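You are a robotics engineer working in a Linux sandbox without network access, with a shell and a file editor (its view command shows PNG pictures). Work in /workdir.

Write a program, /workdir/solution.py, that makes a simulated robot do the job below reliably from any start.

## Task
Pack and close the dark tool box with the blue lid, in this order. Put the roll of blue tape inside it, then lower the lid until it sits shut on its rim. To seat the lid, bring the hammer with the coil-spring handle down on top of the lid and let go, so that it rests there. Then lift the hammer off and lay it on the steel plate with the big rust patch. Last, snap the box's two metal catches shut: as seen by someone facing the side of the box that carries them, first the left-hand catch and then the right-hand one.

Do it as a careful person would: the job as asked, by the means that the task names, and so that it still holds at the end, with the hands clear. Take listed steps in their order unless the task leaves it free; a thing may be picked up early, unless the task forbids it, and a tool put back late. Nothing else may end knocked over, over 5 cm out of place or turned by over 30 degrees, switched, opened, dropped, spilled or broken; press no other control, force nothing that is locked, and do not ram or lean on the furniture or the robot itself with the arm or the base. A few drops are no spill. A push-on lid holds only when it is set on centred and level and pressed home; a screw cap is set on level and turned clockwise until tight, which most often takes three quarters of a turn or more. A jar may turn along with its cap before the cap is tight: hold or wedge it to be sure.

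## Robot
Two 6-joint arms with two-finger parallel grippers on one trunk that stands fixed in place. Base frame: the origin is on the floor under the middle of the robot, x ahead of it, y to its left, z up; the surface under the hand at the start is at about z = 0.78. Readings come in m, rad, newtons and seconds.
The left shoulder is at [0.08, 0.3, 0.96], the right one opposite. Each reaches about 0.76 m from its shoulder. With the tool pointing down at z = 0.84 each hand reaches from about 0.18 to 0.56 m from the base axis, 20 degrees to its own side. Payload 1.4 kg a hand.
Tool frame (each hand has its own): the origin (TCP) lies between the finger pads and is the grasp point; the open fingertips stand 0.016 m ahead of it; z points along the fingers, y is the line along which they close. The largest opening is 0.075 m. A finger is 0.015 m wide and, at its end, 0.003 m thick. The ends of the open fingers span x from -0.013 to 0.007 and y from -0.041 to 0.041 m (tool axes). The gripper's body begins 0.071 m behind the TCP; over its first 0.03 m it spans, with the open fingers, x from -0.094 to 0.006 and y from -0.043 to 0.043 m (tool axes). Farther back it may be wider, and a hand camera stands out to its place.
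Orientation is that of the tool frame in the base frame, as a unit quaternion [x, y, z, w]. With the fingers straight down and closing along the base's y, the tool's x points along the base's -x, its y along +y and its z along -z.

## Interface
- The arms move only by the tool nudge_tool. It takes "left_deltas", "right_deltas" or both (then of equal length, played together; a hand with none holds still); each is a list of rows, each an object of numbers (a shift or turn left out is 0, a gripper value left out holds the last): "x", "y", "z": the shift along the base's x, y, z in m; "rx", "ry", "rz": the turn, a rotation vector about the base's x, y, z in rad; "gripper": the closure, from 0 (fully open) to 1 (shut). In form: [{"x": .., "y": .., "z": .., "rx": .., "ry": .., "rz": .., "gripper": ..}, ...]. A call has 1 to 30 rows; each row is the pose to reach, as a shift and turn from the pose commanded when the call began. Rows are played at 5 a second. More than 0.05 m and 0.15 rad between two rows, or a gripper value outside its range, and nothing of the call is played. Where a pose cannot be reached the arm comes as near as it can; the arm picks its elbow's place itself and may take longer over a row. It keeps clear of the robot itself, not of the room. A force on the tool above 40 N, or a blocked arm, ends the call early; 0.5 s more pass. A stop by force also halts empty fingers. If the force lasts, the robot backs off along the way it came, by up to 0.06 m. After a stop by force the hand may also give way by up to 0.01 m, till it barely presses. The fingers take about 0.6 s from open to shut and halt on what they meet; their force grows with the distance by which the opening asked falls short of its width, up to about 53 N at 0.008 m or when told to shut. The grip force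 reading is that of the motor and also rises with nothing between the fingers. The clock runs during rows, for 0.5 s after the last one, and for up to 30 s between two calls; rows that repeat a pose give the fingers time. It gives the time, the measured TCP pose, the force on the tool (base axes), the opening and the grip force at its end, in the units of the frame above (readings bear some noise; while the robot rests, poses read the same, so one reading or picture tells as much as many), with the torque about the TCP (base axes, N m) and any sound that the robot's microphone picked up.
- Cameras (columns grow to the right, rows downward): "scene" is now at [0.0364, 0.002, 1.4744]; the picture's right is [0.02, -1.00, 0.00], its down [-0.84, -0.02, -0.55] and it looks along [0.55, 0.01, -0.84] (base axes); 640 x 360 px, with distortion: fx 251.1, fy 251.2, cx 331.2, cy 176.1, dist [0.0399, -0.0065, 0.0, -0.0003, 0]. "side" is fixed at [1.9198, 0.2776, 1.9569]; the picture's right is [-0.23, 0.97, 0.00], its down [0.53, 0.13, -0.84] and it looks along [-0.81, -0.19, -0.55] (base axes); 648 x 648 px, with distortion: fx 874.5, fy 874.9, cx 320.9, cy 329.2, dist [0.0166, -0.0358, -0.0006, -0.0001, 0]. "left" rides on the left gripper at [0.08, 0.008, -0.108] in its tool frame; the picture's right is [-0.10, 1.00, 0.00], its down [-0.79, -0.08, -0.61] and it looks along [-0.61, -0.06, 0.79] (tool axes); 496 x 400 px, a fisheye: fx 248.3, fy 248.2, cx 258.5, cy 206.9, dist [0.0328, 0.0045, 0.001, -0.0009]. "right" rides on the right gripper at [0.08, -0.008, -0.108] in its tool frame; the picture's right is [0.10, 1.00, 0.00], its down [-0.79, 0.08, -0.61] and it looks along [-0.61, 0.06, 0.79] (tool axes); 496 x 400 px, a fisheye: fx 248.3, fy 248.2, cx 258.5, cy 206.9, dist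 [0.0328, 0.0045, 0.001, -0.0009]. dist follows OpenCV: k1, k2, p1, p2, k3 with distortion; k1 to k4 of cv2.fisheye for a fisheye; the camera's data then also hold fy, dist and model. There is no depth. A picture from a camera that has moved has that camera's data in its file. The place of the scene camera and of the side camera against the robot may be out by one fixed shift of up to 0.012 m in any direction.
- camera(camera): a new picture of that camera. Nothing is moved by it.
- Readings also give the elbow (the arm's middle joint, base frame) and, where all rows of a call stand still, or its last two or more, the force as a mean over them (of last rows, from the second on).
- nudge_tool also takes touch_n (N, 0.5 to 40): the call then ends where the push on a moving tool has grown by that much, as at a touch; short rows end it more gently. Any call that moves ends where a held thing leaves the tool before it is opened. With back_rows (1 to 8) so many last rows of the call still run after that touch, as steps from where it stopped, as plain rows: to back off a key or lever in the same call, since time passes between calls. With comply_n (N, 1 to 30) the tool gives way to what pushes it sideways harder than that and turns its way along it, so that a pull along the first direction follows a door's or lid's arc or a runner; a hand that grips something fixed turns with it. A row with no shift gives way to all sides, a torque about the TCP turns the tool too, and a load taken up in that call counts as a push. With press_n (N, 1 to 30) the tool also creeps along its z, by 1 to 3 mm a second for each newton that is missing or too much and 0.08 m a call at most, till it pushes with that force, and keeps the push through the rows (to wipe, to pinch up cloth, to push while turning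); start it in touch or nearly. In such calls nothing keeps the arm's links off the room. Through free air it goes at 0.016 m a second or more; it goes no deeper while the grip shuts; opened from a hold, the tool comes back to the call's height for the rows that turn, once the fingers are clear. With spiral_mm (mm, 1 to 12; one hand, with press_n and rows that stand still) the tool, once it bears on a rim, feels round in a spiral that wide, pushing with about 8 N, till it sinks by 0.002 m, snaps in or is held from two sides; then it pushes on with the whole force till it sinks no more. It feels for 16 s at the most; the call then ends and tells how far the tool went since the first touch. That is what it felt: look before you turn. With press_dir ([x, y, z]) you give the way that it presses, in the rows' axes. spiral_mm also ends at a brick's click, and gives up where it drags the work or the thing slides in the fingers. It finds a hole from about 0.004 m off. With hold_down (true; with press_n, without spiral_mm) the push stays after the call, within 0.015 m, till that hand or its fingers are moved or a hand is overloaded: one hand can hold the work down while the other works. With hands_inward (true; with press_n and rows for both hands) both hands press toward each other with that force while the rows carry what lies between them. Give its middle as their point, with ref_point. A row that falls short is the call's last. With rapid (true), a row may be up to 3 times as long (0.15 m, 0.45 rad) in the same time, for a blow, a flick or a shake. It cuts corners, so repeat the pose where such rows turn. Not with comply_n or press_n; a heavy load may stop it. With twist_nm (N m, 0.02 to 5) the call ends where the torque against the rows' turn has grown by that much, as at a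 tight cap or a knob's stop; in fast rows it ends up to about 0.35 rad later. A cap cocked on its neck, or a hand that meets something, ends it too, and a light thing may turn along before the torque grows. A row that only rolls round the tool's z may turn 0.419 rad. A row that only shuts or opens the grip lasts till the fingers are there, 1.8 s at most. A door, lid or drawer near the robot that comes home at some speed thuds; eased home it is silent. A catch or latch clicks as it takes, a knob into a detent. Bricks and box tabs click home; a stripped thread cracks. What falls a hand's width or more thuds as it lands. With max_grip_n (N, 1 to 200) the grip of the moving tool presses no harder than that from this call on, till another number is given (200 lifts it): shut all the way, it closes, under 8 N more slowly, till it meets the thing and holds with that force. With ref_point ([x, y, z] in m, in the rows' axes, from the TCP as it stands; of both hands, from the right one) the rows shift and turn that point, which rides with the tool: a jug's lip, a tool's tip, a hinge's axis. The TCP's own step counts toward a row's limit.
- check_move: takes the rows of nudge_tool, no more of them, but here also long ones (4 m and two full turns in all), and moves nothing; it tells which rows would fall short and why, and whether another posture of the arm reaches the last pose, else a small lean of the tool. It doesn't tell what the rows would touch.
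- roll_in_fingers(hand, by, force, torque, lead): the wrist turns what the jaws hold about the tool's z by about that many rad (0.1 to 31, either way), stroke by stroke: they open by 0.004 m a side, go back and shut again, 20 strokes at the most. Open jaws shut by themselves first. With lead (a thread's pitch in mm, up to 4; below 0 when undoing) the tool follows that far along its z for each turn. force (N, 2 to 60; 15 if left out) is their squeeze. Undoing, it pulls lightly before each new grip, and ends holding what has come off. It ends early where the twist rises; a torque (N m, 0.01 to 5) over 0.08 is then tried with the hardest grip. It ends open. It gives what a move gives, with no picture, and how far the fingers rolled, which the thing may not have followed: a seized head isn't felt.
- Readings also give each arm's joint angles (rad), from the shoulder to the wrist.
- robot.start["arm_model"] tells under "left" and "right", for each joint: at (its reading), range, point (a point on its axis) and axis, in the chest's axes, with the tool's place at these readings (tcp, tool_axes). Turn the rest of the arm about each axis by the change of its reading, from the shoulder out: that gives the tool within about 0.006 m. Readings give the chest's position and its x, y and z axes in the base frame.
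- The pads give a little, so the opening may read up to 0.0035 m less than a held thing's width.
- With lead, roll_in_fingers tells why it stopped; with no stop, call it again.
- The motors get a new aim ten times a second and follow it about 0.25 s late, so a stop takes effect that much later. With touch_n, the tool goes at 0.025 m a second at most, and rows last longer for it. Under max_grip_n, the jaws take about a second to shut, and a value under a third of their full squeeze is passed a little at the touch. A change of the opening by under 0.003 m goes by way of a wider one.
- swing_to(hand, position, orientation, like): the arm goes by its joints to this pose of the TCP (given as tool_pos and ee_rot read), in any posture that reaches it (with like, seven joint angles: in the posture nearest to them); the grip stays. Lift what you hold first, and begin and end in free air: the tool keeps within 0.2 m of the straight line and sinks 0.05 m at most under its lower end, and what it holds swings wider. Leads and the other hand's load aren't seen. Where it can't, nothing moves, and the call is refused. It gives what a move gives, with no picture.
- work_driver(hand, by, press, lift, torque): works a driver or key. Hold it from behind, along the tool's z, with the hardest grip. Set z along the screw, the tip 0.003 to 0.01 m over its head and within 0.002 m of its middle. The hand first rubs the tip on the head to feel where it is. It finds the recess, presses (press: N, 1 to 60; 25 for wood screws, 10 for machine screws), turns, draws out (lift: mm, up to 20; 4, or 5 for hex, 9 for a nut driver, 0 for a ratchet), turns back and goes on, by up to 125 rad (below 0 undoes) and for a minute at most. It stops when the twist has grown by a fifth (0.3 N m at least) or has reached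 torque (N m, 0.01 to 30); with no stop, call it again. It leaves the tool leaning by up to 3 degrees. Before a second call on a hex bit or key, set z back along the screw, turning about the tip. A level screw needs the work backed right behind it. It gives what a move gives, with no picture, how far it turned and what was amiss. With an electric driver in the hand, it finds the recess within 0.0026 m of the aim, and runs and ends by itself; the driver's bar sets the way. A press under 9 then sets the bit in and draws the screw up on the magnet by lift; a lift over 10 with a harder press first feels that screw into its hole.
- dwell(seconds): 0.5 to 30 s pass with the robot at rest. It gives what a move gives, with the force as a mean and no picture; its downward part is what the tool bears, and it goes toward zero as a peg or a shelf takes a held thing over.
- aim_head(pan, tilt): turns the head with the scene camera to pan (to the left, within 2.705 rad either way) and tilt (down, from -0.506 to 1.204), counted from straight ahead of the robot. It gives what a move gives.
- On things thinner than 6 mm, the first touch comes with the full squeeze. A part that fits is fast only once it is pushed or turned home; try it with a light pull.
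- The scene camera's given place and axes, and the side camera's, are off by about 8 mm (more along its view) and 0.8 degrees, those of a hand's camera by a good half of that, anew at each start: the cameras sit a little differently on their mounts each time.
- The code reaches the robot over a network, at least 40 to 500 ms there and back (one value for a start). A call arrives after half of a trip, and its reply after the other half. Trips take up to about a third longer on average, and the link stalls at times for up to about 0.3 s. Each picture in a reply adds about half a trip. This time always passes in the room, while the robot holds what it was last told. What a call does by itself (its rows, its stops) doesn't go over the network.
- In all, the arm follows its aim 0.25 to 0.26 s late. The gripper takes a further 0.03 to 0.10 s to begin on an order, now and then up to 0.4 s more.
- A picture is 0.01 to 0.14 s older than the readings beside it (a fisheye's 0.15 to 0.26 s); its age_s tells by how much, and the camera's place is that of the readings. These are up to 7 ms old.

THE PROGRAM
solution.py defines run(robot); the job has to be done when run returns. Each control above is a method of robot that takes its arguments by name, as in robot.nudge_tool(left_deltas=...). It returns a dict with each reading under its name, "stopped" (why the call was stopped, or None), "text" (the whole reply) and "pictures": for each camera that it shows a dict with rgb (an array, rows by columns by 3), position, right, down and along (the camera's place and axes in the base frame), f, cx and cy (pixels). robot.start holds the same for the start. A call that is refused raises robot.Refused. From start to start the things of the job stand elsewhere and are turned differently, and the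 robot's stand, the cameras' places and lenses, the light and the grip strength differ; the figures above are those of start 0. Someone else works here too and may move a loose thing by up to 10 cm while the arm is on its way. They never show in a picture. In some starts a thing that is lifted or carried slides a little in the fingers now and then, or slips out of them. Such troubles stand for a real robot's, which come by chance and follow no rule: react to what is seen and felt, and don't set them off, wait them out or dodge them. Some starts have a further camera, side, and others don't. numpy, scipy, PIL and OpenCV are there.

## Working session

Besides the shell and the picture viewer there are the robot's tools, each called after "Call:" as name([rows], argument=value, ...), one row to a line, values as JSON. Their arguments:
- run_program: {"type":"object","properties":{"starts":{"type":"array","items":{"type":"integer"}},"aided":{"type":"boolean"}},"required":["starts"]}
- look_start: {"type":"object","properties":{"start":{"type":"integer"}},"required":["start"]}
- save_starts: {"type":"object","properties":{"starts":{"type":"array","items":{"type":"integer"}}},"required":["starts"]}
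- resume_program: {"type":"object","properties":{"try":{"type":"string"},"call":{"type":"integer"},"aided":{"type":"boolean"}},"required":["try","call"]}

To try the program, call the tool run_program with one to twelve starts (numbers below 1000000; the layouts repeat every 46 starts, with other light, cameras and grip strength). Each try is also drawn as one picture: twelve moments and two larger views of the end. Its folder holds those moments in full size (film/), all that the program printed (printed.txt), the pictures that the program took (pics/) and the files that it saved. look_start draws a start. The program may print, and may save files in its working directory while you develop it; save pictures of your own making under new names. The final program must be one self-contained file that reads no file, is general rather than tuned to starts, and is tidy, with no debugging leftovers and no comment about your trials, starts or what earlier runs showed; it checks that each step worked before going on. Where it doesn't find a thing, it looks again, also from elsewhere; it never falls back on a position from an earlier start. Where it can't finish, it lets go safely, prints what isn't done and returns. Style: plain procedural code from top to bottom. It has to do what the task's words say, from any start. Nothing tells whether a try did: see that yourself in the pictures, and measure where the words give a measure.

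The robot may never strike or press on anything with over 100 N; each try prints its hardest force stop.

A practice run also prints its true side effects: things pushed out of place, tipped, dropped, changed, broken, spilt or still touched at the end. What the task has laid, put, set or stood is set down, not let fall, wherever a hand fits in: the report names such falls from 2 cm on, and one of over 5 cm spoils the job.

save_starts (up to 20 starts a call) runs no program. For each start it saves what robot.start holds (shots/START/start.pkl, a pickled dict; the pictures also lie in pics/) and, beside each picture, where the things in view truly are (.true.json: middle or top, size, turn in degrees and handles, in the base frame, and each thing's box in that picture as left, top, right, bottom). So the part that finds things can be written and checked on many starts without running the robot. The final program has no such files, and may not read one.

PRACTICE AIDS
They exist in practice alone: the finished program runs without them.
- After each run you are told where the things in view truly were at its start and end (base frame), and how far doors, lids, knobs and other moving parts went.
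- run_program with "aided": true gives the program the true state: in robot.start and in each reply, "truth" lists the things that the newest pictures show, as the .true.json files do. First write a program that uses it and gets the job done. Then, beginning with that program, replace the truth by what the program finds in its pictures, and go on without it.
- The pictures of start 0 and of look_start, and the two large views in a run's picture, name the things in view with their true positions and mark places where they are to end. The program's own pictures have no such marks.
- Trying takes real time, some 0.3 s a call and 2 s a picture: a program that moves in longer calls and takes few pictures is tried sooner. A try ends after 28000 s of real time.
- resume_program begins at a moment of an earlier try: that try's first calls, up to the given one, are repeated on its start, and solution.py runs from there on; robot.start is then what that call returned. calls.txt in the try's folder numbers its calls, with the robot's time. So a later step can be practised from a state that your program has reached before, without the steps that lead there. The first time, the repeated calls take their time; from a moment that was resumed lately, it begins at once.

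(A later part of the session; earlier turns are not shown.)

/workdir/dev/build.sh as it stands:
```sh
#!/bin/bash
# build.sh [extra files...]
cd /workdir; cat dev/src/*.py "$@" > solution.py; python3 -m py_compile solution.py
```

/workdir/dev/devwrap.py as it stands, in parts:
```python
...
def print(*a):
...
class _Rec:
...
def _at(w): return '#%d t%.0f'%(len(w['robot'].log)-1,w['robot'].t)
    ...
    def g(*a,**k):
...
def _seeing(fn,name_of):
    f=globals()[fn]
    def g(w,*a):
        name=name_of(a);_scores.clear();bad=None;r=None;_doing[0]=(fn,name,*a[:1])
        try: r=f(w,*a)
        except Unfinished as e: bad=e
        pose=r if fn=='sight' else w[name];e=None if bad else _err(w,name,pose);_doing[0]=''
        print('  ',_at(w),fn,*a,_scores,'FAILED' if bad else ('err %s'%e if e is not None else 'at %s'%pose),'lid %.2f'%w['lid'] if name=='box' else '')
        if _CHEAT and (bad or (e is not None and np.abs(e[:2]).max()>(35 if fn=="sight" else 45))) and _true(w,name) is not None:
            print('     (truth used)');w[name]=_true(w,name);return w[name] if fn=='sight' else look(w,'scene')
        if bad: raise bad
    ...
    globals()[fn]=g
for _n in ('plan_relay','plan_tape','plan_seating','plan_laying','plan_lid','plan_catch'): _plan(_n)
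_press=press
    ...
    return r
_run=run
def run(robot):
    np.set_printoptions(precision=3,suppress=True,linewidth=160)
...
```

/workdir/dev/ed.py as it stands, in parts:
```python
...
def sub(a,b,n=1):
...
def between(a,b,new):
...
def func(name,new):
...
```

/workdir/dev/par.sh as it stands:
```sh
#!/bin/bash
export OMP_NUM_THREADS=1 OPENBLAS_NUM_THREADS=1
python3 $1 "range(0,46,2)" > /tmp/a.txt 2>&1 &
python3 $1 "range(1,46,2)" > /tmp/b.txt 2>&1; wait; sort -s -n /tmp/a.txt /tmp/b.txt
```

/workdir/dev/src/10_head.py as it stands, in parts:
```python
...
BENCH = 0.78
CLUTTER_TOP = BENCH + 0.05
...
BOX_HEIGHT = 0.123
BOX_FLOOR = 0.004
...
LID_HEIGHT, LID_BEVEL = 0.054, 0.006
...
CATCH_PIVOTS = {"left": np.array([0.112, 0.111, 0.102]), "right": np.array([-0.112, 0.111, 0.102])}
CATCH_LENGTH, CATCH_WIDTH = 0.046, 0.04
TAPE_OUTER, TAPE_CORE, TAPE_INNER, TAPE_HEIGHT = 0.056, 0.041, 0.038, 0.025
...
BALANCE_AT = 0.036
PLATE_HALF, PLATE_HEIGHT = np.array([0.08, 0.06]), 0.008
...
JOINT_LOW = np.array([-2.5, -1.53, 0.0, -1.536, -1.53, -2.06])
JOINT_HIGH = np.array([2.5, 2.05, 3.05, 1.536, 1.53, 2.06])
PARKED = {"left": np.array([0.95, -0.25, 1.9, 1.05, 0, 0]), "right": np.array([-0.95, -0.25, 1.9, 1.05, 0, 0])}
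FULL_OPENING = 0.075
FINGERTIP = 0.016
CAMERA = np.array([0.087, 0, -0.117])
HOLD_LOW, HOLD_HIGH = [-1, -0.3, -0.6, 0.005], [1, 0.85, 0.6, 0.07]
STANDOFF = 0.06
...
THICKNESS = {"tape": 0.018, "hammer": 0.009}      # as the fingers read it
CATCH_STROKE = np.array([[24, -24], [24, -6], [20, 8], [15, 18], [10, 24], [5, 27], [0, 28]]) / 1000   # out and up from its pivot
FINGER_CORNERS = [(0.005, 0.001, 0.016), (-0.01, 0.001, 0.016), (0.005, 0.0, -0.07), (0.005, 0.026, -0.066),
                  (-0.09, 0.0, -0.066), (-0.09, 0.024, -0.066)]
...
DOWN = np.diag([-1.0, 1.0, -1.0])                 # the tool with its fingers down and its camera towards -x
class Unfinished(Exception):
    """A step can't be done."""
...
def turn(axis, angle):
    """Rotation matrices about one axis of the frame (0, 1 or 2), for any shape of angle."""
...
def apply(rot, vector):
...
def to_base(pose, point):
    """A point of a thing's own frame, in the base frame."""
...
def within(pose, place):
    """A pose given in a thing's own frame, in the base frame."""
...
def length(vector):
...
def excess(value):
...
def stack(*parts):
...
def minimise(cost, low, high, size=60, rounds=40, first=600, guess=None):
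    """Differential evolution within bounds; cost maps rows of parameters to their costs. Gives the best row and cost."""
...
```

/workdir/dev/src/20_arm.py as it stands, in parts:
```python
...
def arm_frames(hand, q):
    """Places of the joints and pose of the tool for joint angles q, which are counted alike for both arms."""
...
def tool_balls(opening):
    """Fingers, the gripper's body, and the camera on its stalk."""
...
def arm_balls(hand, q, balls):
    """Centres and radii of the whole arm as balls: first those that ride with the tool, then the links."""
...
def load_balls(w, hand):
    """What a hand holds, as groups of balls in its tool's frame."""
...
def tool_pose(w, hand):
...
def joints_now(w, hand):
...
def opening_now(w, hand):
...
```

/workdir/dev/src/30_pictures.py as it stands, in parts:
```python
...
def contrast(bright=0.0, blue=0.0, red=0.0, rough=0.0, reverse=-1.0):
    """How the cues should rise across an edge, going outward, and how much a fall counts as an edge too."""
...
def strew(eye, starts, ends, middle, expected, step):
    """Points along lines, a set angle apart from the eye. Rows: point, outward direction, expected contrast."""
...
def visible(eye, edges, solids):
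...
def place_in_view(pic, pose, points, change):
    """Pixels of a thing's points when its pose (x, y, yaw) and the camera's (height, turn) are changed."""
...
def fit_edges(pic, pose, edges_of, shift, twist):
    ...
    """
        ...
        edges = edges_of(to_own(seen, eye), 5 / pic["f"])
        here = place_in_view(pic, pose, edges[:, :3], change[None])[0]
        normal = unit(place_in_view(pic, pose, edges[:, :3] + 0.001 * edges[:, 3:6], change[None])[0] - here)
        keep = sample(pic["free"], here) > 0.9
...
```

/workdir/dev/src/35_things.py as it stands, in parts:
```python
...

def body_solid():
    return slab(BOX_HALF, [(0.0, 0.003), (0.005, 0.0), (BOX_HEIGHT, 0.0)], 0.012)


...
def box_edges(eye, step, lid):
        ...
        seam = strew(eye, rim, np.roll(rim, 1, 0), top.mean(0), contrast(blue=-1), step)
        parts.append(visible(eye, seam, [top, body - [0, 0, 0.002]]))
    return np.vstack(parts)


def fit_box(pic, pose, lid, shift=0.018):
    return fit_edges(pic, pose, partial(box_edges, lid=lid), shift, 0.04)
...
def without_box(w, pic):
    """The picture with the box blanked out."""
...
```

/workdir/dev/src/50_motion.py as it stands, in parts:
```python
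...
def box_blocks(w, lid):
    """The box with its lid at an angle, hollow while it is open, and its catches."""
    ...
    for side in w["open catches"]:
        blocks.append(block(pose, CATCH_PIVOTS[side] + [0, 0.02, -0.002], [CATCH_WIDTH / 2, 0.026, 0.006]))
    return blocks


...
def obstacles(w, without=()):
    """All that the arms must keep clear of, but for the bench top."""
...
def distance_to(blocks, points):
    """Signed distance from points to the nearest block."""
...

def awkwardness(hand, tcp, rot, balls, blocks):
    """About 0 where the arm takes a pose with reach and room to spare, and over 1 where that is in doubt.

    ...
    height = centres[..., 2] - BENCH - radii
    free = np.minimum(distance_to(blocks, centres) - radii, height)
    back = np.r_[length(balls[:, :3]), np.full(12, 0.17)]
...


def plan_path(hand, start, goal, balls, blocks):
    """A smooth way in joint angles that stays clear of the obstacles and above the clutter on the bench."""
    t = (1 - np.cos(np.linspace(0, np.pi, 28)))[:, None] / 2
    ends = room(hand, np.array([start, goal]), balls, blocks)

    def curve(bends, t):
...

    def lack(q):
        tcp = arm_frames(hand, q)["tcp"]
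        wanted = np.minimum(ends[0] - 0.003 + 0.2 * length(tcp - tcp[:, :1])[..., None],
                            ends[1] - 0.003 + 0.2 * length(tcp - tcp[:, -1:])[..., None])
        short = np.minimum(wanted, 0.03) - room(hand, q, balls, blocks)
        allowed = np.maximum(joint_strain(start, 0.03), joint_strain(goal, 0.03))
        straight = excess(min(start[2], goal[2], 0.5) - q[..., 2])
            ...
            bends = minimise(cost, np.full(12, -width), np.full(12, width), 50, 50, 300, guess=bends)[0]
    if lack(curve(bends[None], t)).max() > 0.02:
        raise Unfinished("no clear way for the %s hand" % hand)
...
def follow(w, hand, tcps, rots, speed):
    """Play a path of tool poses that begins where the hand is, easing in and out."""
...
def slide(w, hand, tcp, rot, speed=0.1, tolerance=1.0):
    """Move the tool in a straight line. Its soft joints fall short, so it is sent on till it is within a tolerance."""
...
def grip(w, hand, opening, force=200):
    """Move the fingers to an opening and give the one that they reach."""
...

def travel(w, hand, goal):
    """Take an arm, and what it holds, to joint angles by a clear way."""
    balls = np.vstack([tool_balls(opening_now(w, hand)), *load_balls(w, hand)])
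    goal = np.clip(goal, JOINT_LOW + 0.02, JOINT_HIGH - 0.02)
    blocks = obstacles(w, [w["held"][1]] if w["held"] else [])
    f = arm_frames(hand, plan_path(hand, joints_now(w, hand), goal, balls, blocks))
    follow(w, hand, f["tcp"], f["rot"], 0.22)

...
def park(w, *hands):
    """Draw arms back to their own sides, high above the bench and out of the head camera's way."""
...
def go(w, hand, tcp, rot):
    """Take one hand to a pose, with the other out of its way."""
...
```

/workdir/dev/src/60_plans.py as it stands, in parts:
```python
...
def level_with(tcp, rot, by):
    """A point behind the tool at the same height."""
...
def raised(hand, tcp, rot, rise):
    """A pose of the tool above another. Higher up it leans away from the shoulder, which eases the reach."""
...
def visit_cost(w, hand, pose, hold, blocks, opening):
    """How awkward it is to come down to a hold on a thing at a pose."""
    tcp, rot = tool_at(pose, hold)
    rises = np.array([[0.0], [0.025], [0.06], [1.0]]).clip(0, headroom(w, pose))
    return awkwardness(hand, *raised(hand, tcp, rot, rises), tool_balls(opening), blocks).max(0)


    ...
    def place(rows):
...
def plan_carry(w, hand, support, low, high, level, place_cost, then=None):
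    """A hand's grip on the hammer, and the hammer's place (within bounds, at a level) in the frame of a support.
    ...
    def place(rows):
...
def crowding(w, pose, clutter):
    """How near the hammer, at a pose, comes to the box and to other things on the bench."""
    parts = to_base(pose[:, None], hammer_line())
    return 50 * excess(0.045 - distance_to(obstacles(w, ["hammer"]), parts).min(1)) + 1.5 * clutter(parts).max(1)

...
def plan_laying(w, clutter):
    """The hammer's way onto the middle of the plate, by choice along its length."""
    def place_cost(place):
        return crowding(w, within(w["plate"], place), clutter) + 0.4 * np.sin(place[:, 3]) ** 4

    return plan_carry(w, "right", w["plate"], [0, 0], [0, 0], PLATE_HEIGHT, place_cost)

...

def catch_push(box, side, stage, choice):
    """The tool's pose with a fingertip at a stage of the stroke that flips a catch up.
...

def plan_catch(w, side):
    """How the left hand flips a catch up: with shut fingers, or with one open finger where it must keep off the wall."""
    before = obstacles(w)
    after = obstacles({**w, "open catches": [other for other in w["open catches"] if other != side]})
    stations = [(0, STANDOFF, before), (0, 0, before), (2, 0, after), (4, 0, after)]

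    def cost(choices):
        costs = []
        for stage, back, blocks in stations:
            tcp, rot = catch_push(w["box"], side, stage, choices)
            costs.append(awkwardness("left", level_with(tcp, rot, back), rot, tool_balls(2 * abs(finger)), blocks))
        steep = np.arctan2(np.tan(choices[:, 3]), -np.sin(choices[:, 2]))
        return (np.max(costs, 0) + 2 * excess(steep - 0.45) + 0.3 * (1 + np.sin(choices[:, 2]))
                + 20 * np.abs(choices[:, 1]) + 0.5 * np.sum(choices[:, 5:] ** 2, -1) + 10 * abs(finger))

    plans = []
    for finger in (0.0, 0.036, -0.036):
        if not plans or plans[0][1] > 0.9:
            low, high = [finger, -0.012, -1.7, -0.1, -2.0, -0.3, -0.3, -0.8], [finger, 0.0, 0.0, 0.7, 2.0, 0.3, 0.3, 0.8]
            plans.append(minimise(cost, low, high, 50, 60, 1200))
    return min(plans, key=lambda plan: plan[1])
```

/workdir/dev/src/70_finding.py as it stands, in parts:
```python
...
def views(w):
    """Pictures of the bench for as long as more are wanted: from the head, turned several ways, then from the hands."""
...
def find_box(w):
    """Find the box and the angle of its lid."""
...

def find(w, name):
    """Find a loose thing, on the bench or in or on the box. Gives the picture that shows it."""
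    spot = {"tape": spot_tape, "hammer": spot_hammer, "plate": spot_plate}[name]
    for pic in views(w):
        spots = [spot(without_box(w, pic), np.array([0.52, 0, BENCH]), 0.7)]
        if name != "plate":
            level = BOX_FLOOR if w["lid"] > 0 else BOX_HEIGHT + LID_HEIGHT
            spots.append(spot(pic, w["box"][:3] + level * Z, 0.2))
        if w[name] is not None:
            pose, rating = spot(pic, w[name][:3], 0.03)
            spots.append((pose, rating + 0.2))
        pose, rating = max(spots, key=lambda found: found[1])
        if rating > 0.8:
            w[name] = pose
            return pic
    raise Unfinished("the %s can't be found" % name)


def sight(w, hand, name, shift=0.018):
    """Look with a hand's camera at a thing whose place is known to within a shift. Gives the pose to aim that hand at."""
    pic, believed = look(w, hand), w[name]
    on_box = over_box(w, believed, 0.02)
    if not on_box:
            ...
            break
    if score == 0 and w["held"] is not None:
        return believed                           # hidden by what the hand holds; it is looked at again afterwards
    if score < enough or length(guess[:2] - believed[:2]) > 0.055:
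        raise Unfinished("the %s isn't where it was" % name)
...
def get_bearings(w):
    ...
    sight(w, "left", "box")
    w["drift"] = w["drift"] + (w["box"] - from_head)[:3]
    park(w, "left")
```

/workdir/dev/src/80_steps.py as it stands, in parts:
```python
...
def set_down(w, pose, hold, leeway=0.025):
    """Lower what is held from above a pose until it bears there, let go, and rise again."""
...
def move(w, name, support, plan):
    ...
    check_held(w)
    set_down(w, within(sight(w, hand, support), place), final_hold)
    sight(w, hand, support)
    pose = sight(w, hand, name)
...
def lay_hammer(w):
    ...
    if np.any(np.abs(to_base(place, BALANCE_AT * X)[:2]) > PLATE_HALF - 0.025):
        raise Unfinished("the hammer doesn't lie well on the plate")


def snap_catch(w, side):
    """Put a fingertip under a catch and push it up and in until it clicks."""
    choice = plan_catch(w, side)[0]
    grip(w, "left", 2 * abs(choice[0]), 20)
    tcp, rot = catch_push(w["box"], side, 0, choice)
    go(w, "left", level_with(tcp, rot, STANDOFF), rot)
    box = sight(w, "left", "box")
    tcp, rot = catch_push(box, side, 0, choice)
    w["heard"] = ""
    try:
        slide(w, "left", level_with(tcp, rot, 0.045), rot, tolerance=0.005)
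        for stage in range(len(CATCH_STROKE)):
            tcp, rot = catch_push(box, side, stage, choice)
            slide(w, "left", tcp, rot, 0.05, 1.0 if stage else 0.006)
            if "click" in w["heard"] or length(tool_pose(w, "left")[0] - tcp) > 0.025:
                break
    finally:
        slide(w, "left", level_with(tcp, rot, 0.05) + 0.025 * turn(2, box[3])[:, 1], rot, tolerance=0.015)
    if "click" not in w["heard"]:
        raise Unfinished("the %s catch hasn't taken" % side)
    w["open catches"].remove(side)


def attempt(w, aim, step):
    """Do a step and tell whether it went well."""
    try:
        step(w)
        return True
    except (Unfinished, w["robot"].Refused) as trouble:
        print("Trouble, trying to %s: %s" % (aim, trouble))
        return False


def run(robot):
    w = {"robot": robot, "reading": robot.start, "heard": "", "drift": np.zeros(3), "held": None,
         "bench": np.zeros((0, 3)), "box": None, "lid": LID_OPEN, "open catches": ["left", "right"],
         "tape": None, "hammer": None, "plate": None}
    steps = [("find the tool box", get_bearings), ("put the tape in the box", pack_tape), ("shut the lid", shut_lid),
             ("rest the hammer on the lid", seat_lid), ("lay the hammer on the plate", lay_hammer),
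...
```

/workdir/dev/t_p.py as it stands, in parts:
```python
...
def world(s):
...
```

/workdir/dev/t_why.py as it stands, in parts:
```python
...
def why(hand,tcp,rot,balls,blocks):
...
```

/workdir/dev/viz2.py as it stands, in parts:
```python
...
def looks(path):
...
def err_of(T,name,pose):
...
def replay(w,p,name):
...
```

```bash
cd /workdir; cp -r dev/src /tmp/src_c4; python3 - <<'E'
exec(open('dev/ed.py').read())
between('CATCH_STROKE = ','FINGER_CORNERS','''# A fingertip's way to flip a catch up: how far along the way, how far back from the catch, and out and up from its pivot.
CATCH_STROKE = np.array([[0, 60, 23, -30], [60, 0, 23, -30], [94, 0, 23, 4], [108, 0, 19, 17], [119, 0, 12, 26],
                         [131, 0, 1, 31]]) / 1000
''')
func('catch_push','''
def catch_push(box, side, way, choice):
    """The tool's pose with a fingertip some way along the stroke that flips a catch up.

    A choice holds the fingertip's y in the tool, its place along the catch, and heading, dip and roll with their changes.
    """
    back, out, up = (np.interp(way, CATCH_STROKE[:, 0], column) for column in CATCH_STROKE[:, 1:].T)
    heading, dip, roll = (choice[..., 2:5] + np.interp(way, CATCH_STROKE[[1, -1], 0], [0, 1]) * choice[..., 5:8]).T
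    rot = turn(2, box[3] + heading) @ turn(1, dip - np.pi / 2) @ DOWN @ turn(2, roll)
    tip = to_base(box, CATCH_PIVOTS[side] + stack(choice[..., 1], out, up))
    return level_with(tip, rot, back) - apply(rot, stack(-0.002, choice[..., 0], 0.011)), rot
''')
func('plan_catch','''
def plan_catch(w, side):
    """How the left hand flips a catch up: with shut fingers, or with one open finger where it must keep off the wall."""
    before = obstacles(w)
    after = obstacles({**w, "open catches": [other for other in w["open catches"] if other != side]})
    stations = list(zip(CATCH_STROKE[:, 0], (before, before, after, after, after)))

    def cost(choices):
        costs = [awkwardness("left", *catch_push(w["box"], side, way, choices), tool_balls(2 * abs(finger)), blocks)
                 for way, blocks in stations]
        return (np.max(costs, 0) + 2 * excess(choices[:, 3] - 0.35) + 0.4 * (1 + np.sin(choices[:, 2]))
                + 20 * np.abs(choices[:, 1]) + 0.5 * np.sum(choices[:, 5:] ** 2, -1) + 10 * abs(finger))

    plans = []
    for finger in (0.0, 0.036, -0.036):
        if not plans or plans[0][1] > 0.9:
            low, high = [finger, -0.012, -1.7, -0.1, -2.0, -0.3, -0.3, -0.8], [finger, 0.0, 0.0, 0.7, 2.0, 0.3, 0.3, 0.8]
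            plans.append(minimise(cost, low, high, 60, 80, 1200))
    return min(plans, key=lambda plan: plan[1])
''')
func('snap_catch','''
def snap_catch(w, side):
    """Put a fingertip under a catch and push it up and in until it clicks.

    The wrist yields to the catch, so the tool is led along the stroke a little at a time from where it has got to.
    """
    if "click" not in w["heard"]:
        find_box(w)
        choice, cost = plan_catch(w, side)
        if cost > 3:
            raise Unfinished("the %s catch is out of reach" % side)
        grip(w, "left", 2 * abs(choice[0]), 20)
        go(w, "left", *catch_push(w["box"], side, 0.0, choice))
        box = sight(w, "left", "box")
        tcps, rots = zip(*(catch_push(box, side, way, choice) for way in np.linspace(0, CATCH_STROKE[-1, 0], 23)))
        slide(w, "left", tcps[0], rots[0], tolerance=0.008)
        try:
            for _ in range(30):
                gaps = length(np.array(tcps) - tool_pose(w, "left")[0])
                jammed = w["reading"]["left_contact_force"][2] < -11
                if "click" in w["heard"] or jammed or gaps.argmin() == len(tcps) - 1 or gaps.min() > 0.035:
                    break
                ahead = min(gaps.argmin() + (2 if gaps.min() < 0.008 else 1), len(tcps) - 1)
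                slide(w, "left", tcps[ahead], rots[ahead], 0.05)
        finally:
            tcp, rot = tool_pose(w, "left")
            slide(w, "left", level_with(tcp, rot, 0.05) + 0.025 * turn(2, box[3])[:, 1], rot, tolerance=0.015)
    if "click" not in w["heard"]:
        raise Unfinished("the %s catch hasn't taken" % side)
    w["heard"] = ""
    w["open catches"].remove(side)
''')
sub('''        raise Unfinished("the hammer doesn't lie well on the plate")
''','''        raise Unfinished("the hammer doesn't lie well on the plate")
    w["heard"] = ""
''')
sub('''        parts.append(visible(eye, seam, [top, body - [0, 0, 0.002]]))
''','''        parts.append(visible(eye, seam, [top, body - [0, 0, 0.002]]))
        for pivot, (corners, expected) in itertools.product(CATCH_PIVOTS.values(), CATCH_LINES):
            line = pivot + np.array(corners) / 1000
            parts.append(visible(eye, strew(eye, line[:-1], line[1:], pivot + 0.022 * Z, expected, step / 3), [top, body]))
''')
sub('''def body_solid():''','''# Lines in mm from a catch's pivot: the sides of its bright mounting plate, and the outline of its keeper on the lid.
CATCH_LINES = [([(-23, -5, 7), (-23, -5, 21)], contrast(bright=-1, reverse=0)),
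               ([(23, -5, 7), (23, -5, 21)], contrast(bright=-1, reverse=0)),
               ([(-18, -1, 26), (-18, -1, 33), (18, -1, 33), (18, -1, 26)], contrast(blue=1, reverse=0))]


def body_solid():''')
sub('''        here = place_in_view(pic, pose, edges[:, :3], change[None])[0]
''','''        if len(edges) < 25:
            return pose, 0.0, change
        here = place_in_view(pic, pose, edges[:, :3], change[None])[0]
''')
sub('CATCH_PIVOTS[side] + [0, 0.02, -0.002], [CATCH_WIDTH / 2, 0.026, 0.006]','CATCH_PIVOTS[side] + [0, 0.021, -0.001], [CATCH_WIDTH / 2, 0.027, 0.006]')
sub('CATCH_LENGTH, CATCH_WIDTH = 0.046, 0.04','CATCH_WIDTH = 0.04')
E
cat > dev/t_c.py <<'E'
import sys; sys.path.insert(0,'/workdir/dev')
from t_why import *
for s in eval(sys.argv[1]):
    w,T=world(s);w['lid']=0;w['tape']=w['hammer']=None;d=plan_catch(w,'left')
    if d[1]>0.5:
        print(s,'%.2f'%d[1],d[0])
        if d[1]>1.0:
            for st in (0.06,.119): print(s,'    ',why('left',*catch_push(w['box'],'left',st,d[0]),tool_balls(2*abs(d[0][0])),obstacles({**w,'open catches':['right']})))
E
dev/par.sh dev/t_c.py
```

```text
2 1.52 [ 0.   -0.01 -0.71  0.06  1.05 -0.07 -0.11 -0.12]
2      cost 1.13 spare 7 strain 0.00 gap 8 ball 15/28 z [ 0.6  -0.8  -0.06] q [-0.28  1.55  0.56 -0.47 -0.65  1.1 ]
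2      cost 1.13 spare 6 strain 0.00 gap 8 ball 15/28 z [ 0.55 -0.83  0.03] q [-0.27  1.5   0.53 -0.5  -0.71  0.93]
29 3.64 [ 0.   -0.01 -0.36  0.14  0.48 -0.   -0.   -0.  ]
29      cost 3.14 spare 12 strain 0.00 gap -14 ball 20/28 z [ 0.75 -0.65 -0.14] q [-0.1   1.43  0.67 -0.35 -0.6   0.58]
29      cost 1.92 spare 15 strain 0.00 gap -8 ball 18/28 z [ 0.75 -0.65 -0.14] q [-0.12  1.29  0.73 -0.27 -0.59  0.57]
43 0.63 [ 0.   -0.01 -0.82  0.14  1.43 -0.03 -0.01  0.  ]
```

```bash
cd /workdir; cat > /tmp/t29.py <<'E'
import sys; sys.path.insert(0,'/workdir/dev')
from t_why import *
def plan(w,finger,side='left'):
    before = obstacles(w)
    after = obstacles({**w, "open catches": ['right']})
    stations = list(zip(CATCH_STROKE[:, 0], (before, before, after, after, after)))
    def cost(choices):
        costs = [awkwardness("left", *catch_push(w["box"], side, way, choices), tool_balls(2 * abs(finger)), blocks) for way, blocks in stations]
        return (np.max(costs, 0) + 2 * excess(choices[:, 3] - 0.35) + 0.4 * (1 + np.sin(choices[:, 2])) + 20 * np.abs(choices[:, 1]) + 0.5 * np.sum(choices[:, 5:] ** 2, -1))
    low, high = [finger, -0.012, -1.7, -0.1, -2.0, -0.3, -0.3, -0.8], [finger, 0.0, 0.0, 0.7, 2.0, 0.3, 0.3, 0.8]
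    c,v=minimise(cost, low, high, 100, 200, 3000);print(finger,'%.2f'%v,c)
    for way,b in stations[:2]+stations[4:]: print('     ',why('left',*catch_push(w['box'],'left',way,c),tool_balls(2*abs(finger)),b))
w,T=world(29);w['lid']=0;w['tape']=w['hammer']=None
for f in (0,0.02,-0.02,0.036,-0.036): plan(w,f)
b0=w['box'].copy()
for s in (29,2,43):
  w,T=world(s);w['lid']=0;w['tape']=w['hammer']=None;b0=w['box'].copy()
  for th in (4,6,8):
    t=np.radians(th);ic=to_base(b0,np.array([0.24,0,0]));w['box']=np.r_[ic+turn(2,t)@(b0[:3]-ic),b0[3]+t];print(s,'turn',th,'moved %.0f'%(1000*length(w['box'][:2]-b0[:2])),'%.2f'%plan_catch(w,'left')[1])
  for d in (0.02,0.035):
    w['box']=np.r_[to_base(b0,np.array([-d,0,0])),b0[3]];print(s,'pull',d,'%.2f'%plan_catch(w,'left')[1])
E
python3 /tmp/t29.py
```

```text
0 3.64 [ 0.   -0.01 -0.36  0.14  0.48  0.   -0.    0.  ]
      cost 2.99 spare 60 strain 0.00 gap -10 ball 25/28 z [ 0.75 -0.65 -0.14] q [-0.04  1.17  1.21 -0.63 -0.67  0.59]
      cost 3.14 spare 12 strain 0.00 gap -14 ball 20/28 z [ 0.75 -0.65 -0.14] q [-0.1   1.43  0.67 -0.35 -0.6   0.58]
      cost 1.94 spare 15 strain 0.00 gap -8 ball 18/28 z [ 0.75 -0.65 -0.14] q [-0.12  1.29  0.73 -0.27 -0.59  0.57]
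0.02 3.45 [ 0.02 -0.01 -0.25  0.13 -0.38 -0.05 -0.    0.04]
      cost 2.75 spare 64 strain 0.00 gap -8 ball 25/28 z [ 0.81 -0.57 -0.13] q [-0.05  1.14  1.24 -0.66 -0.55 -0.3 ]
      cost 2.91 spare 12 strain 0.00 gap -12 ball 12/28 z [ 0.81 -0.57 -0.13] q [-0.11  1.41  0.67 -0.36 -0.5  -0.3 ]
      cost 2.91 spare 12 strain 0.00 gap -20 ball 12/28 z [ 0.79 -0.6  -0.13] q [-0.11  1.3   0.67 -0.25 -0.53 -0.27]
-0.02 3.36 [-0.02 -0.01 -0.25  0.12  0.48 -0.    0.    0.  ]
      cost 2.32 spare 64 strain 0.00 gap -3 ball 25/28 z [ 0.82 -0.56 -0.12] q [-0.05  1.14  1.24 -0.67 -0.55  0.55]
      cost 2.82 spare 12 strain 0.00 gap -12 ball 15/28 z [ 0.82 -0.56 -0.12] q [-0.1   1.42  0.67 -0.38 -0.5   0.55]
      cost 1.78 spare 15 strain 0.00 gap -8 ball 14/28 z [ 0.82 -0.56 -0.12] q [-0.12  1.28  0.72 -0.29 -0.48  0.54]
0.036 3.96 [ 0.04 -0.01 -0.37  0.07 -0.4  -0.2  -0.23  0.3 ]
      cost 2.80 spare 59 strain 0.00 gap -8 ball 25/28 z [ 0.74 -0.66 -0.07] q [-0.03  1.18  1.2  -0.71 -0.7  -0.34]
      cost 3.37 spare 12 strain 0.00 gap -24 ball 12/28 z [ 0.74 -0.66 -0.07] q [-0.09  1.43  0.67 -0.44 -0.64 -0.35]
      cost 3.37 spare 12 strain 0.00 gap -24 ball 12/28 z [ 0.62 -0.77  0.12] q [-0.07  1.44  0.67 -0.71 -0.81 -0.28]
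-0.036 3.32 [-0.04 -0.01 -0.12  0.13  0.32 -0.   -0.   -0.  ]
      cost 2.57 spare 67 strain 0.00 gap -6 ball 25/28 z [ 0.88 -0.46 -0.13] q [-0.06  1.12  1.27 -0.68 -0.41  0.38]
      cost 2.73 spare 12 strain 0.00 gap -10 ball 15/28 z [ 0.88 -0.46 -0.13] q [-0.1   1.41  0.67 -0.37 -0.37  0.37]
      cost 1.46 spare 14 strain 0.00 gap -6 ball 13/28 z [ 0.88 -0.46 -0.13] q [-0.12  1.28  0.71 -0.28 -0.35  0.37]
29 turn 4 moved 17 1.89
29 turn 6 moved 25 0.89
29 turn 8 moved 33 0.59
29 pull 0.02 1.70
29 pull 0.035 0.90
2 turn 4 moved 17 0.66
2 turn 6 moved 25 0.54
2 turn 8 moved 33 0.44
2 pull 0.02 0.54
2 pull 0.035 0.39
43 turn 4 moved 17 0.45
43 turn 6 moved 25 0.38
43 turn 8 moved 33 0.35
43 pull 0.02 0.35
43 pull 0.035 0.27
```

```bash
cd /workdir; python3 - <<'E'
exec(open('dev/ed.py').read())
between("# A fingertip's way to flip",'FINGER_CORNERS','''CATCH_STROKE = np.array([[0, 23, -30], [0, 23, 4], [0, 19, 17], [0, 12, 26], [0, 1, 31]]) / 1000     # from its pivot
TURNING_STROKE = np.array([[-170, 110, 60], [-170, 60, 60]]) / 1000       # into the front wall, by its near corner
''')
func('catch_push','''
def push_poses(box, stroke, choice):
    """The tool's places, from a standoff on, and its axes, for its shut fingertips to follow points of the box's frame.

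    A choice holds a shift along the box, and the tool's heading, dip and roll.
    """
    shift, heading, dip, roll = choice.T
    rot = turn(2, box[3] + heading) @ turn(1, dip - np.pi / 2) @ DOWN @ turn(2, roll)
    tcps = [to_base(box, point + stack(shift, 0, 0)) - apply(rot, np.array([-0.002, 0, 0.011])) for point in stroke]
    return np.array([level_with(tcps[0], rot, STANDOFF)] + tcps), rot
''')
func('plan_catch','''
def plan_push(w, stroke, pushed):
    """The left hand's posture for a stroke. Once the stroke has begun, the obstacles are those of `pushed`."""
    before, balls = obstacles(w), tool_balls(0.0)

    def cost(choices):
        tcps, rot = push_poses(w["box"], stroke, choices)
        costs = np.r_[awkwardness("left", tcps[:2], rot, balls, before), awkwardness("left", tcps[2:5], rot, balls, pushed)]
        return costs.max(0) + 2 * excess(choices[:, 2] - 0.35) + 0.4 * (1 + np.sin(choices[:, 1])) - 20 * choices[:, 0]

    return minimise(cost, [-0.012, -1.7, -0.1, -2.0], [0.0, 0.0, 0.7, 2.0], 50, 50, 1200)


def plan_catch(w, side):
    flipped = {**w, "open catches": [other for other in w["open catches"] if other != side]}
    return plan_push(w, CATCH_PIVOTS[side] + CATCH_STROKE, obstacles(flipped))
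''')
func('snap_catch','''
def push(w, stroke, choice):
    """Lead the left hand's shut fingertips along a stroke at the box, till it ends, jams or brings a click.

    The soft wrist yields to what it pushes, so the tool is sent on a little at a time from where it has got to.
    """
    grip(w, "left", 0.0, 20)
    tcps, rot = push_poses(w["box"], stroke, choice)
    go(w, "left", tcps[0], rot)
    box = sight(w, "left", "box")
    tcps, rot = push_poses(box, stroke, choice)
    way = np.r_[0, np.cumsum(length(np.diff(tcps, axis=0)))]
    marks = stack(*(np.interp(np.linspace(0, way[-1], round(way[-1] / 0.006)), way, axis) for axis in tcps.T))
    slide(w, "left", marks[0], rot, tolerance=0.008)
    try:
        for _ in range(30):
            gaps = length(marks - tool_pose(w, "left")[0])
            jammed = w["reading"]["left_contact_force"][2] < -11 or gaps.min() > 0.035
            if "click" in w["heard"] or jammed or gaps.argmin() == len(marks) - 1:
                break
            slide(w, "left", marks[min(gaps.argmin() + (2 if gaps.min() < 0.008 else 1), len(marks) - 1)], rot, 0.05)
    finally:
        tcp = level_with(tool_pose(w, "left")[0], rot, 0.05) + 0.025 * turn(2, box[3])[:, 1]
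        slide(w, "left", tcp, rot, tolerance=0.015)


def snap_catch(w, side):
    """Flip a catch up until it clicks. If the arm can't get square to it, first turn the box by a few degrees."""
    if "click" not in w["heard"]:
        find_box(w)
        choice, cost = plan_catch(w, side)
        if cost > 1.2 and not w["turned"]:
            push(w, TURNING_STROKE, plan_push(w, TURNING_STROKE, obstacles(w, ["box"]))[0])
            w["turned"] = True
            park(w, "left")
            find_box(w)
            choice, cost = plan_catch(w, side)
        if cost > 3:
            raise Unfinished("the %s catch is out of reach" % side)
        push(w, CATCH_PIVOTS[side] + CATCH_STROKE, choice)
    if "click" not in w["heard"]:
        raise Unfinished("the %s catch hasn't taken" % side)
    w["heard"] = ""
    w["open catches"].remove(side)
''')
sub('"open catches": ["left", "right"],\n','"open catches": ["left", "right"],\n         "turned": False,\n')
E
cat > dev/t_c.py <<'E'
import sys; sys.path.insert(0,'/workdir/dev')
from t_why import *
for s in eval(sys.argv[1]):
    w,T=world(s);w['lid']=0;w['tape']=w['hammer']=None;d=plan_catch(w,'left');t=plan_push(w, TURNING_STROKE, obstacles(w, ["box"]))
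    w['open catches']=['right'];e=plan_catch(w,'right')
    if d[1]>0.35 or e[1]>0.35: print(s,'%.2f'%d[1],d[0],'| %.2f'%e[1],e[0],'| turn %.2f'%t[1],t[0])
E
dev/par.sh dev/t_c.py
```

```text
2 1.80 [-0.01 -0.78  0.07  1.5 ] | 0.15 [ 0.   -1.17  0.31 -1.57] | turn 0.14 [ 0.   -1.14  0.33  1.22]
29 3.64 [-0.01 -0.36  0.14  0.48] | 0.24 [ 0.   -0.86  0.26 -1.57] | turn 0.20 [-0.   -0.92  0.35 -1.57]
43 0.63 [-0.01 -0.84  0.12  1.44] | 0.13 [ 0.   -1.32  0.34 -1.57] | turn 0.09 [-0.   -1.4   0.35  1.36]
```

```bash
cd /workdir; sed -n '/Done: shut the lid/,/Done: rest/p' runs/012_start89/dev.txt | cut -c1-200 | head -30; cat > dev/t_opt.py <<'E'
import sys,time; sys.path.insert(0,'/workdir/dev')
from viz2 import *
import viz2
_min=viz2.minimise;cfg=[50,40];vals=[]
def mm(cost,low,high,size,rounds,guess=None):
    r=_min(cost,low,high,*cfg,guess=guess);vals.append(r[1]);return r
viz2.minimise=mm
for path in sys.argv[1:]:
    for i,d,w,p,T in looks(path):
        if d and d[0]=='sight' and d[1]=='box':
            o=[]
            for c in ([50,40],[60,100]):
                cfg[:]=c;t=time.time();r=viz2.replay(w,p,'box');o.append((r,vals[-1],last['r'][1],time.time()-t))
            if o[0][0] is None or o[1][0] is None or np.abs(o[0][0]-o[1][0])[:3].max()>0.004 or abs(o[0][1]-o[1][1])>5:
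                print(path[-11:],i,p['name'],'lid %.1f'%w['lid'],*['| %s %.0f %.2f %.1fs'%(None if r is None else err_of(T,'box',r),v,s,t) for r,v,s,t in o])
E
export OMP_NUM_THREADS=1 OPENBLAS_NUM_THREADS=1; python3 dev/t_opt.py runs/012_start{46,48,49,65} > /tmp/a.txt & python3 dev/t_opt.py runs/012_start{82,86,89,75} > /tmp/b.txt; wait; cat /tmp/a.txt /tmp/b.txt
```

```text
Done: shut the lid
   #52 t107 find_box [0.86] err [  3 -17   0   0] lid 0.00
   #57 t128 find hammer [0.77, 0.49, 0.76, 0.48, 0.86, 0.51] err [ -7 -33   0   2] 
   plan_seating 7s 2.06 left hold [ 0.026 -0.004  0.018] [ 0.455  0.485 -0.747] place [-0.102  0.045  0.177  4.268]
   plan_relay 7s 0.55 left hold [ 0.032 -0.001  0.018] [ 0.236  0.227 -0.945] place [-0.244  0.22   0.     4.038]
   #60 t155 sight left hammer [0.86, 0.88] err [ 3  1  5 -2] 
   #62 t157 sight left hammer 0.007 [0.92] err [ 4  3  4 -3] 
   #65 t164 touch 3 calls 2 moved [ -0.  -1. -17.] z 0.8064 above 4
   #68 t167 shut left 0.0085
   #72 t174 sight left box [0.73] err [  8 -14  -4  -1] lid 0.00
   #77 t184 touch 7 calls 3 moved [  2.  -6. -19.] z 0.8015 above 7
   #81 t188 sight left box [0.83] err [  1 -13  -2  -2] lid 0.00
   #82 t188 sight left hammer [0.85] err [ 9  3  3 -3] 
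   #85 t194 find_box [0.91] err [  5 -16   0   0] lid 0.00
   #86 t194 find hammer [1.0, 0.5, 1.0] err [ -5 -20  -4   0] 
   plan_seating 6s 0.36 right hold [ 0.044 -0.     0.016] [-0.591  0.001 -0.807] place [-0.023 -0.059  0.177  3.093]
   #89 t216 sight right hammer [0.85, 0.82, 0.81] FAILED 
Trouble, trying to rest the hammer on the lid: the hammer isn't where it was
   #91 t223 find_box [0.91] err [  5 -19   0   0] lid 0.00
   #92 t223 find hammer [1.0, 0.5, 1.0] err [ -5 -20  -4   0] 
   plan_seating 7s 0.49 right hold [ 0.046 -0.     0.016] [-0.629  0.071 -0.774] place [-0.026  0.058  0.177  3.222]
   #95 t245 sight right hammer [0.94, 0.86] err [-9 24  2  4] 
   #97 t248 sight right hammer 0.007 [0.79] err [-12  17   3   4] 
   #101 t255 touch 3 calls 2 moved [ -1.  -1. -13.] z 0.8087 above 9
   #104 t258 shut right 0.0084
   #108 t266 sight right box [0.72] err [-7 -3  6  0] lid 0.00
   #113 t274 touch 7 calls 2 moved [  5.   2. -15.] z 0.9873 above 8
   #117 t277 sight right box [0.74] err [4 5 5 1] lid 0.00
   #118 t277 sight right hammer [0.86] err [-1 10  5  2] 
Done: rest the hammer on the lid
012_start49 24 right lid 1.8 | [ 12 -11   0   1] -63 0.00 1.0s | None -58 0.56 2.0s
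012_start65 40 right lid 1.8 | [ 6  7 -3  0] -67 0.57 0.3s | [ 0  5 -3 -1] -68 0.58 0.7s
012_start65 109 right lid 0.0 | [9 0 6 1] -62 0.68 0.4s | [ 2 -1  6  1] -63 0.70 0.7s
012_start82 77 left lid 0.0 | None -69 0.00 0.0s | None -69 0.00 0.0s
012_start86 34 right lid 1.8 | [5 5 4 0] -104 0.92 0.4s | [9 6 4 0] -104 0.92 0.8s
012_start89 108 right lid 0.0 | [-7 -3  6  0] -55 0.72 0.4s | [-2 -1  7  0] -57 0.68 0.7s
012_start89 163 left lid 0.0 | [ -5 -19  27   1] -80 0.88 0.5s | [ -9 -19  27   0] -82 0.88 1.9s
```

```bash
cd /workdir; python3 - <<'E'
exec(open('dev/ed.py').read())
func('room','''
def room(w, hand, q):
    """The free distance round each ball of an arm and its load. The box, which is easily pushed, gets a wider berth."""
    centres, radii = arm_balls(hand, q, np.vstack([tool_balls(opening_now(w, hand)), *load_balls(w, hand)]))
    free = np.minimum(distance_to(obstacles(w, [w["held"] and w["held"][1]]), centres), centres[..., 2] - CLUTTER_TOP)
    if w["box"] is not None:
        free = np.minimum(free, distance_to(box_blocks(w, w["lid"]), centres) - 0.025)
    return free - radii
''')
sub('def plan_path(hand, start, goal, balls, blocks):','def plan_path(w, hand, start, goal):')
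sub('ends = room(hand, np.array([start, goal]), balls, blocks)','ends = room(w, hand, np.array([start, goal]))')
sub('''        wanted = np.minimum(ends[0] - 0.003 + 0.2 * length(tcp - tcp[:, :1])[..., None],
                            ends[1] - 0.003 + 0.2 * length(tcp - tcp[:, -1:])[..., None])
        short = np.minimum(wanted, 0.03) - room(hand, q, balls, blocks)
''','''        wanted = np.minimum(ends[0] - 0.003 + 0.25 * length(tcp - tcp[:, :1])[..., None],
                            ends[1] - 0.003 + 0.25 * length(tcp - tcp[:, -1:])[..., None])
        short = np.minimum(wanted, 0.03) - room(w, hand, q)
''')
sub('if lack(curve(bends[None], t)).max() > 0.02:','if lack(curve(bends[None], t)).max() > 0.03:')
func('travel','''
def travel(w, hand, goal):
    """Take an arm, and what it holds, to joint angles by a clear way."""
    path = plan_path(w, hand, joints_now(w, hand), np.clip(goal, JOINT_LOW + 0.02, JOINT_HIGH - 0.02))
    frames = arm_frames(hand, path)
    follow(w, hand, frames["tcp"], frames["rot"], 0.22)
''')
func('find','''
def find(w, name):
    """Find a loose thing, on the bench or in or on the box. Gives the picture that shows it.

    A doubtful find is taken only once other views have shown nothing better.
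    """
    spot = {"tape": spot_tape, "hammer": spot_hammer, "plate": spot_plate}[name]
    finds = []
    for count, pic in enumerate(views(w)):
        finds.append((*spot(without_box(w, pic), np.array([0.52, 0, BENCH]), 0.7), pic))
        if name != "plate":
            level = BOX_FLOOR if w["lid"] > 0 else BOX_HEIGHT + LID_HEIGHT
            finds.append((*spot(pic, w["box"][:3] + level * Z, 0.2), pic))
        if w[name] is not None:
            pose, rating = spot(pic, w[name][:3], 0.04)
            finds.append((pose, rating + 0.15, pic))
        pose, rating, pic = max(finds, key=lambda found: found[1])
        if rating > max(0.8 - 0.05 * count, 0.6):
            w[name] = pose
            return pic
    raise Unfinished("the %s can't be found" % name)
''')
sub('def sight(w, hand, name, shift=0.018):','def sight(w, hand, name, shift=0.018, may_be_hidden=False):')
sub('''    if score == 0 and w["held"] is not None:
        return believed                           # hidden by what the hand holds; it is looked at again afterwards
    if score < enough or length(guess[:2] - believed[:2]) > 0.055:''','''    if score == 0 and may_be_hidden:
        return believed
    if score < enough or length(guess[:2] - believed[:2]) > 0.07:''')
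sub('set_down(w, within(sight(w, hand, support), place), final_hold)\n    sight(w, hand, support)','set_down(w, within(sight(w, hand, support, may_be_hidden=True), place), final_hold)\n    sight(w, hand, support, may_be_hidden=True)')
sub('''    w["drift"] = w["drift"] + (w["box"] - from_head)[:3]
''','''    w["drift"] = w["drift"] + 0.7 * (w["box"][:3] + HAND_BIAS * Y - from_head[:3])
''')
sub('FULL_OPENING = 0.075\n','FULL_OPENING = 0.075\nHAND_BIAS = 0.006                                 # how much farther across the bench a hand reads than it is\n')
sub('''    return 50 * excess(0.045 - distance_to''','''    return 50 * excess(0.055 - distance_to''')
sub('''    return awkwardness(hand, *raised(hand, tcp, rot, rises), tool_balls(opening), blocks).max(0)
''','''    doubts = np.array([0, 0, 0, 0.012])[:, None, None]
    return awkwardness(hand, *raised(hand, tcp, rot, rises), tool_balls(opening), blocks, doubts).max(0)
''')
sub('"""How awkward it is to come down to a hold on a thing at a pose."""','"""How awkward it is to come down to a hold on a thing at a pose. The top is reached before the hand has looked."""')
sub('def awkwardness(hand, tcp, rot, balls, blocks):','def awkwardness(hand, tcp, rot, balls, blocks, doubt=0.0):')
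sub('free = np.minimum(distance_to(blocks, centres) - radii, height)','free = np.minimum(distance_to(blocks, centres) - radii - doubt, height)')
E
sed -i 's/    def g(w,\*a):\n        name/XX/' dev/devwrap.py
python3 - <<'E'
p='/workdir/dev/devwrap.py';s=open(p).read()
s=s.replace("    def g(w,*a):\n        name=name_of(a)","    def g(w,*a,**k):\n        name=name_of(a)").replace("try: r=f(w,*a)\n","try: r=f(w,*a,**k)\n")
s=s.replace("_run=run\n","""_push=push
def push(w,stroke,choice):
    n=len(w['robot'].log)
    try: _push(w,stroke,choice)
    finally: print('  ',_at(w),'push calls',len(w['robot'].log)-n,'heard',w['heard'])
_pp=plan_path
def plan_path(w,hand,start,goal):
    t=_tm.process_time();r=_pp(w,hand,start,goal);t=_tm.process_time()-t
    if t>2.5: print('  ',_at(w),'path %.1fs'%t)
    return r
_run=run
""")
open(p,'w').write(s)
E
cat dev/t_t.py dev/t_s.py; dev/par.sh dev/t_t.py
```

```text
import sys; sys.path.insert(0,'/workdir/dev')
from t_p import *
for s in eval(sys.argv[1]):
    w,T=world(s);t=time.time();a=plan_tape(w)
    if a[0]>0.7: print(s,'tape %.2f'%a[0],a[1][0],a[2][1][:,2],a[3],'%.0f'%(time.time()-t),flush=True)
import sys; sys.path.insert(0,'/workdir/dev')
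from t_p import *
def show(b): 
    h=b[2];z=h[1][:,2];z2=b[4][1][:,2];return '%.2f %s at %.3f p %.2f t %.2f/%.2f gap %.0f'%(b[0],b[1][0],h[0][0],np.arcsin(z[0])*-np.sign(h[1][0,0]),np.arctan2(z[1],-z[2]),np.arctan2(z2[1],-z2[2]),1000*(distance_to(hammer_blocks(np.zeros(4)),h[0]+h[1]@CAMERA)-0.022))
if __name__=='__main__':
  for s in eval(sys.argv[1]):
    w,T=world(s);t=time.time();w['lid']=0;w['tape']=None;b=plan_seating(w);t1=time.time();no=lambda p:0*p[...,0]
    if b[0]>0.9:
        r=plan_relay(w,no);w2=dict(w,hammer=within(w['box'],r[3]));b2=plan_seating(w2)
        print(s,'| seat',show(b),b[3],'| relay',show(r),r[3],'| then',show(b2),'%.0fs'%(t1-t),flush=True)
2 tape 0.80 r [-0.62  0.24 -0.74] [-0.01 -0.01  0.    3.64] 2
19 tape 0.71 r [-0.16 -0.63 -0.76] [-0.02 -0.    0.    2.53] 2
```

```bash
cd /workdir; python3 - <<'E'
exec(open('dev/ed.py').read())
sub('''    """The hammer's way onto the middle of the plate, by choice along its length."""
    def place_cost(place):
        return crowding(w, within(w["plate"], place), clutter) + 0.4 * np.sin(place[:, 3]) ** 4

    return plan_carry(w, "right", w["plate"], [0, 0], [0, 0], PLATE_HEIGHT, place_cost)''','''    """The hammer's way onto the plate, with its middle and its point of balance near the plate's, by choice lengthwise."""
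    def place_cost(place):
        off = length(to_base(place, 0.7 * BALANCE_AT * X)[:, :2])
        return crowding(w, within(w["plate"], place), clutter) + 0.4 * np.sin(place[:, 3]) ** 4 + 30 * off

    return plan_carry(w, "right", w["plate"], [-0.012, -0.012], [0.012, 0.012], PLATE_HEIGHT, place_cost)''')
E
dev/par.sh dev/t_s.py | cut -c1-250; dev/build.sh dev/devwrap.py
```

```text
0 | seat 1.63 l at 0.013 p 0.55 t 0.13/0.13 gap 20 [-0.14  0.04  0.18  5.18] | relay 1.78 l at 0.015 p 0.56 t 0.08/0.08 gap 19 [-0.13  0.24  0.    0.72] | then 0.78 l at 0.041 p -0.29 t 0.18/0.18 gap 102 7s
2 | seat 1.65 l at 0.036 p 0.08 t 0.47/0.53 gap 74 [-0.1   0.05  0.18  4.12] | relay 0.18 l at 0.035 p 0.14 t 0.02/0.02 gap 70 [-0.37  0.14  0.    4.86] | then 0.30 r at 0.042 p 0.58 t -0.16/-0.16 gap 31 7s
8 | seat 1.12 l at 0.033 p 0.10 t 0.47/0.47 gap 72 [-0.05  0.05  0.18  3.43] | relay 0.92 l at 0.033 p -0.07 t 0.25/0.25 gap 87 [-0.11  0.3   0.    3.85] | then 0.62 l at 0.045 p 0.67 t 0.21/0.21 gap 28 7s
11 | seat 0.90 l at 0.031 p 0.06 t 0.35/0.36 gap 76 [-0.04  0.05  0.18  3.38] | relay 0.39 l at 0.036 p 0.12 t -0.05/-0.05 gap 72 [-0.2  0.2  0.   0.9] | then 0.42 l at 0.038 p 0.43 t 0.10/0.10 gap 40 6s
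12 | seat 0.91 l at 0.046 p 0.71 t -0.17/-0.17 gap 28 [-0.03  0.05  0.18  3.09] | relay 0.51 l at 0.035 p 0.13 t -0.14/-0.14 gap 70 [-0.14  0.3   0.    4.01] | then 0.49 l at 0.042 p 0.57 t 0.20/0.20 gap 31 6s
16 | seat 1.02 l at 0.045 p 0.66 t 0.44/0.52 gap 28 [-0.03  0.06  0.18  3.14] | relay 0.16 l at 0.036 p 0.07 t -0.00/-0.00 gap 76 [-0.21  0.25  0.    1.13] | then 0.83 r at 0.035 p 0.13 t -0.00/-0.00 gap 71 5s
18 | seat 1.48 l at 0.042 p 0.54 t -0.47/-0.47 gap 32 [-0.15 -0.03  0.18  0.98] | relay 0.44 l at 0.037 p 0.10 t -0.29/-0.29 gap 73 [-0.19  0.23  0.    0.67] | then 0.75 l at 0.044 p 0.64 t 0.23/0.29 gap 29 5s
19 | seat 1.57 l at 0.037 p 0.49 t 0.59/0.69 gap 33 [-0.03  0.05  0.18  3.34] | relay 0.56 l at 0.032 p 0.39 t 0.33/0.33 gap 40 [-0.3   0.27  0.   -0.9 ] | then 1.18 r at 0.034 p -0.16 t 0.32/0.32 gap 94 7s
26 | seat 1.19 l at 0.035 p 0.12 t 0.40/0.40 gap 70 [-0.06  0.05  0.18  3.61] | relay 0.23 l at 0.035 p 0.17 t -0.01/-0.01 gap 67 [-0.28  0.19  0.    1.03] | then 0.52 l at 0.043 p 0.58 t 0.21/0.21 gap 31 5s
29 | seat 1.57 l at 0.035 p -0.04 t 0.29/0.29 gap 85 [-0.11  0.04  0.18  4.3 ] | relay 0.21 l at 0.034 p 0.24 t 0.00/0.00 gap 59 [-0.38 -0.02  0.    4.99] | then 0.72 r at 0.046 p 0.69 t -0.36/-0.37 gap 28 6s
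30 | seat 1.28 l at 0.047 p 0.76 t -0.22/-0.21 gap 28 [-0.04  0.06  0.18  3.14] | relay 0.41 l at 0.035 p 0.07 t -0.15/-0.15 gap 76 [-0.25  0.16  0.    1.47] | then 0.79 l at 0.045 p 0.66 t 0.26/0.26 gap 29 7s
34 | seat 1.46 l at 0.041 p 0.55 t -0.47/-0.47 gap 30 [-0.14 -0.04  0.18  1.1 ] | relay 0.23 l at 0.036 p 0.07 t -0.05/-0.05 gap 77 [-0.17  0.27  0.    3.78] | then 0.15 r at 0.038 p 0.43 t -0.02/-0.02 gap 41 6s
36 | seat 2.06 l at 0.045 p 0.65 t -0.56/-0.71 gap 28 [-0.15 -0.03  0.18  0.98] | relay 0.28 l at 0.035 p 0.14 t -0.11/-0.11 gap 70 [-0.17  0.33  0.    4.33] | then 0.24 r at 0.042 p 0.55 t 0.02/0.02 gap 32 7s
40 | seat 2.60 l at 0.043 p -0.05 t -0.60/-0.85 gap 86 [-0.15 -0.03  0.18  0.94] | relay 0.26 l at 0.032 p 0.47 t -0.00/-0.00 gap 30 [-0.22  0.25  0.    3.7 ] | then 0.26 r at 0.042 p 0.59 t 0.02/0.02 gap 30 8s
41 | seat 1.30 l at 0.030 p 0.48 t 0.34/0.34 gap 28 [-0.1   0.05  0.18  4.27] | relay 0.35 l at 0.033 p -0.13 t 0.10/0.10 gap 93 [-0.18  0.25  0.    3.71] | then 0.54 l at 0.043 p 0.59 t 0.22/0.22 gap 30 5s
43 | seat 2.01 l at 0.028 p 0.47 t 0.58/0.67 gap 28 [-0.1   0.05  0.18  4.27] | relay 0.52 l at 0.029 p 0.48 t 0.26/0.26 gap 28 [-0.25  0.22  0.    4.04] | then 0.36 r at 0.044 p 0.65 t -0.10/-0.10 gap 28 7s
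```

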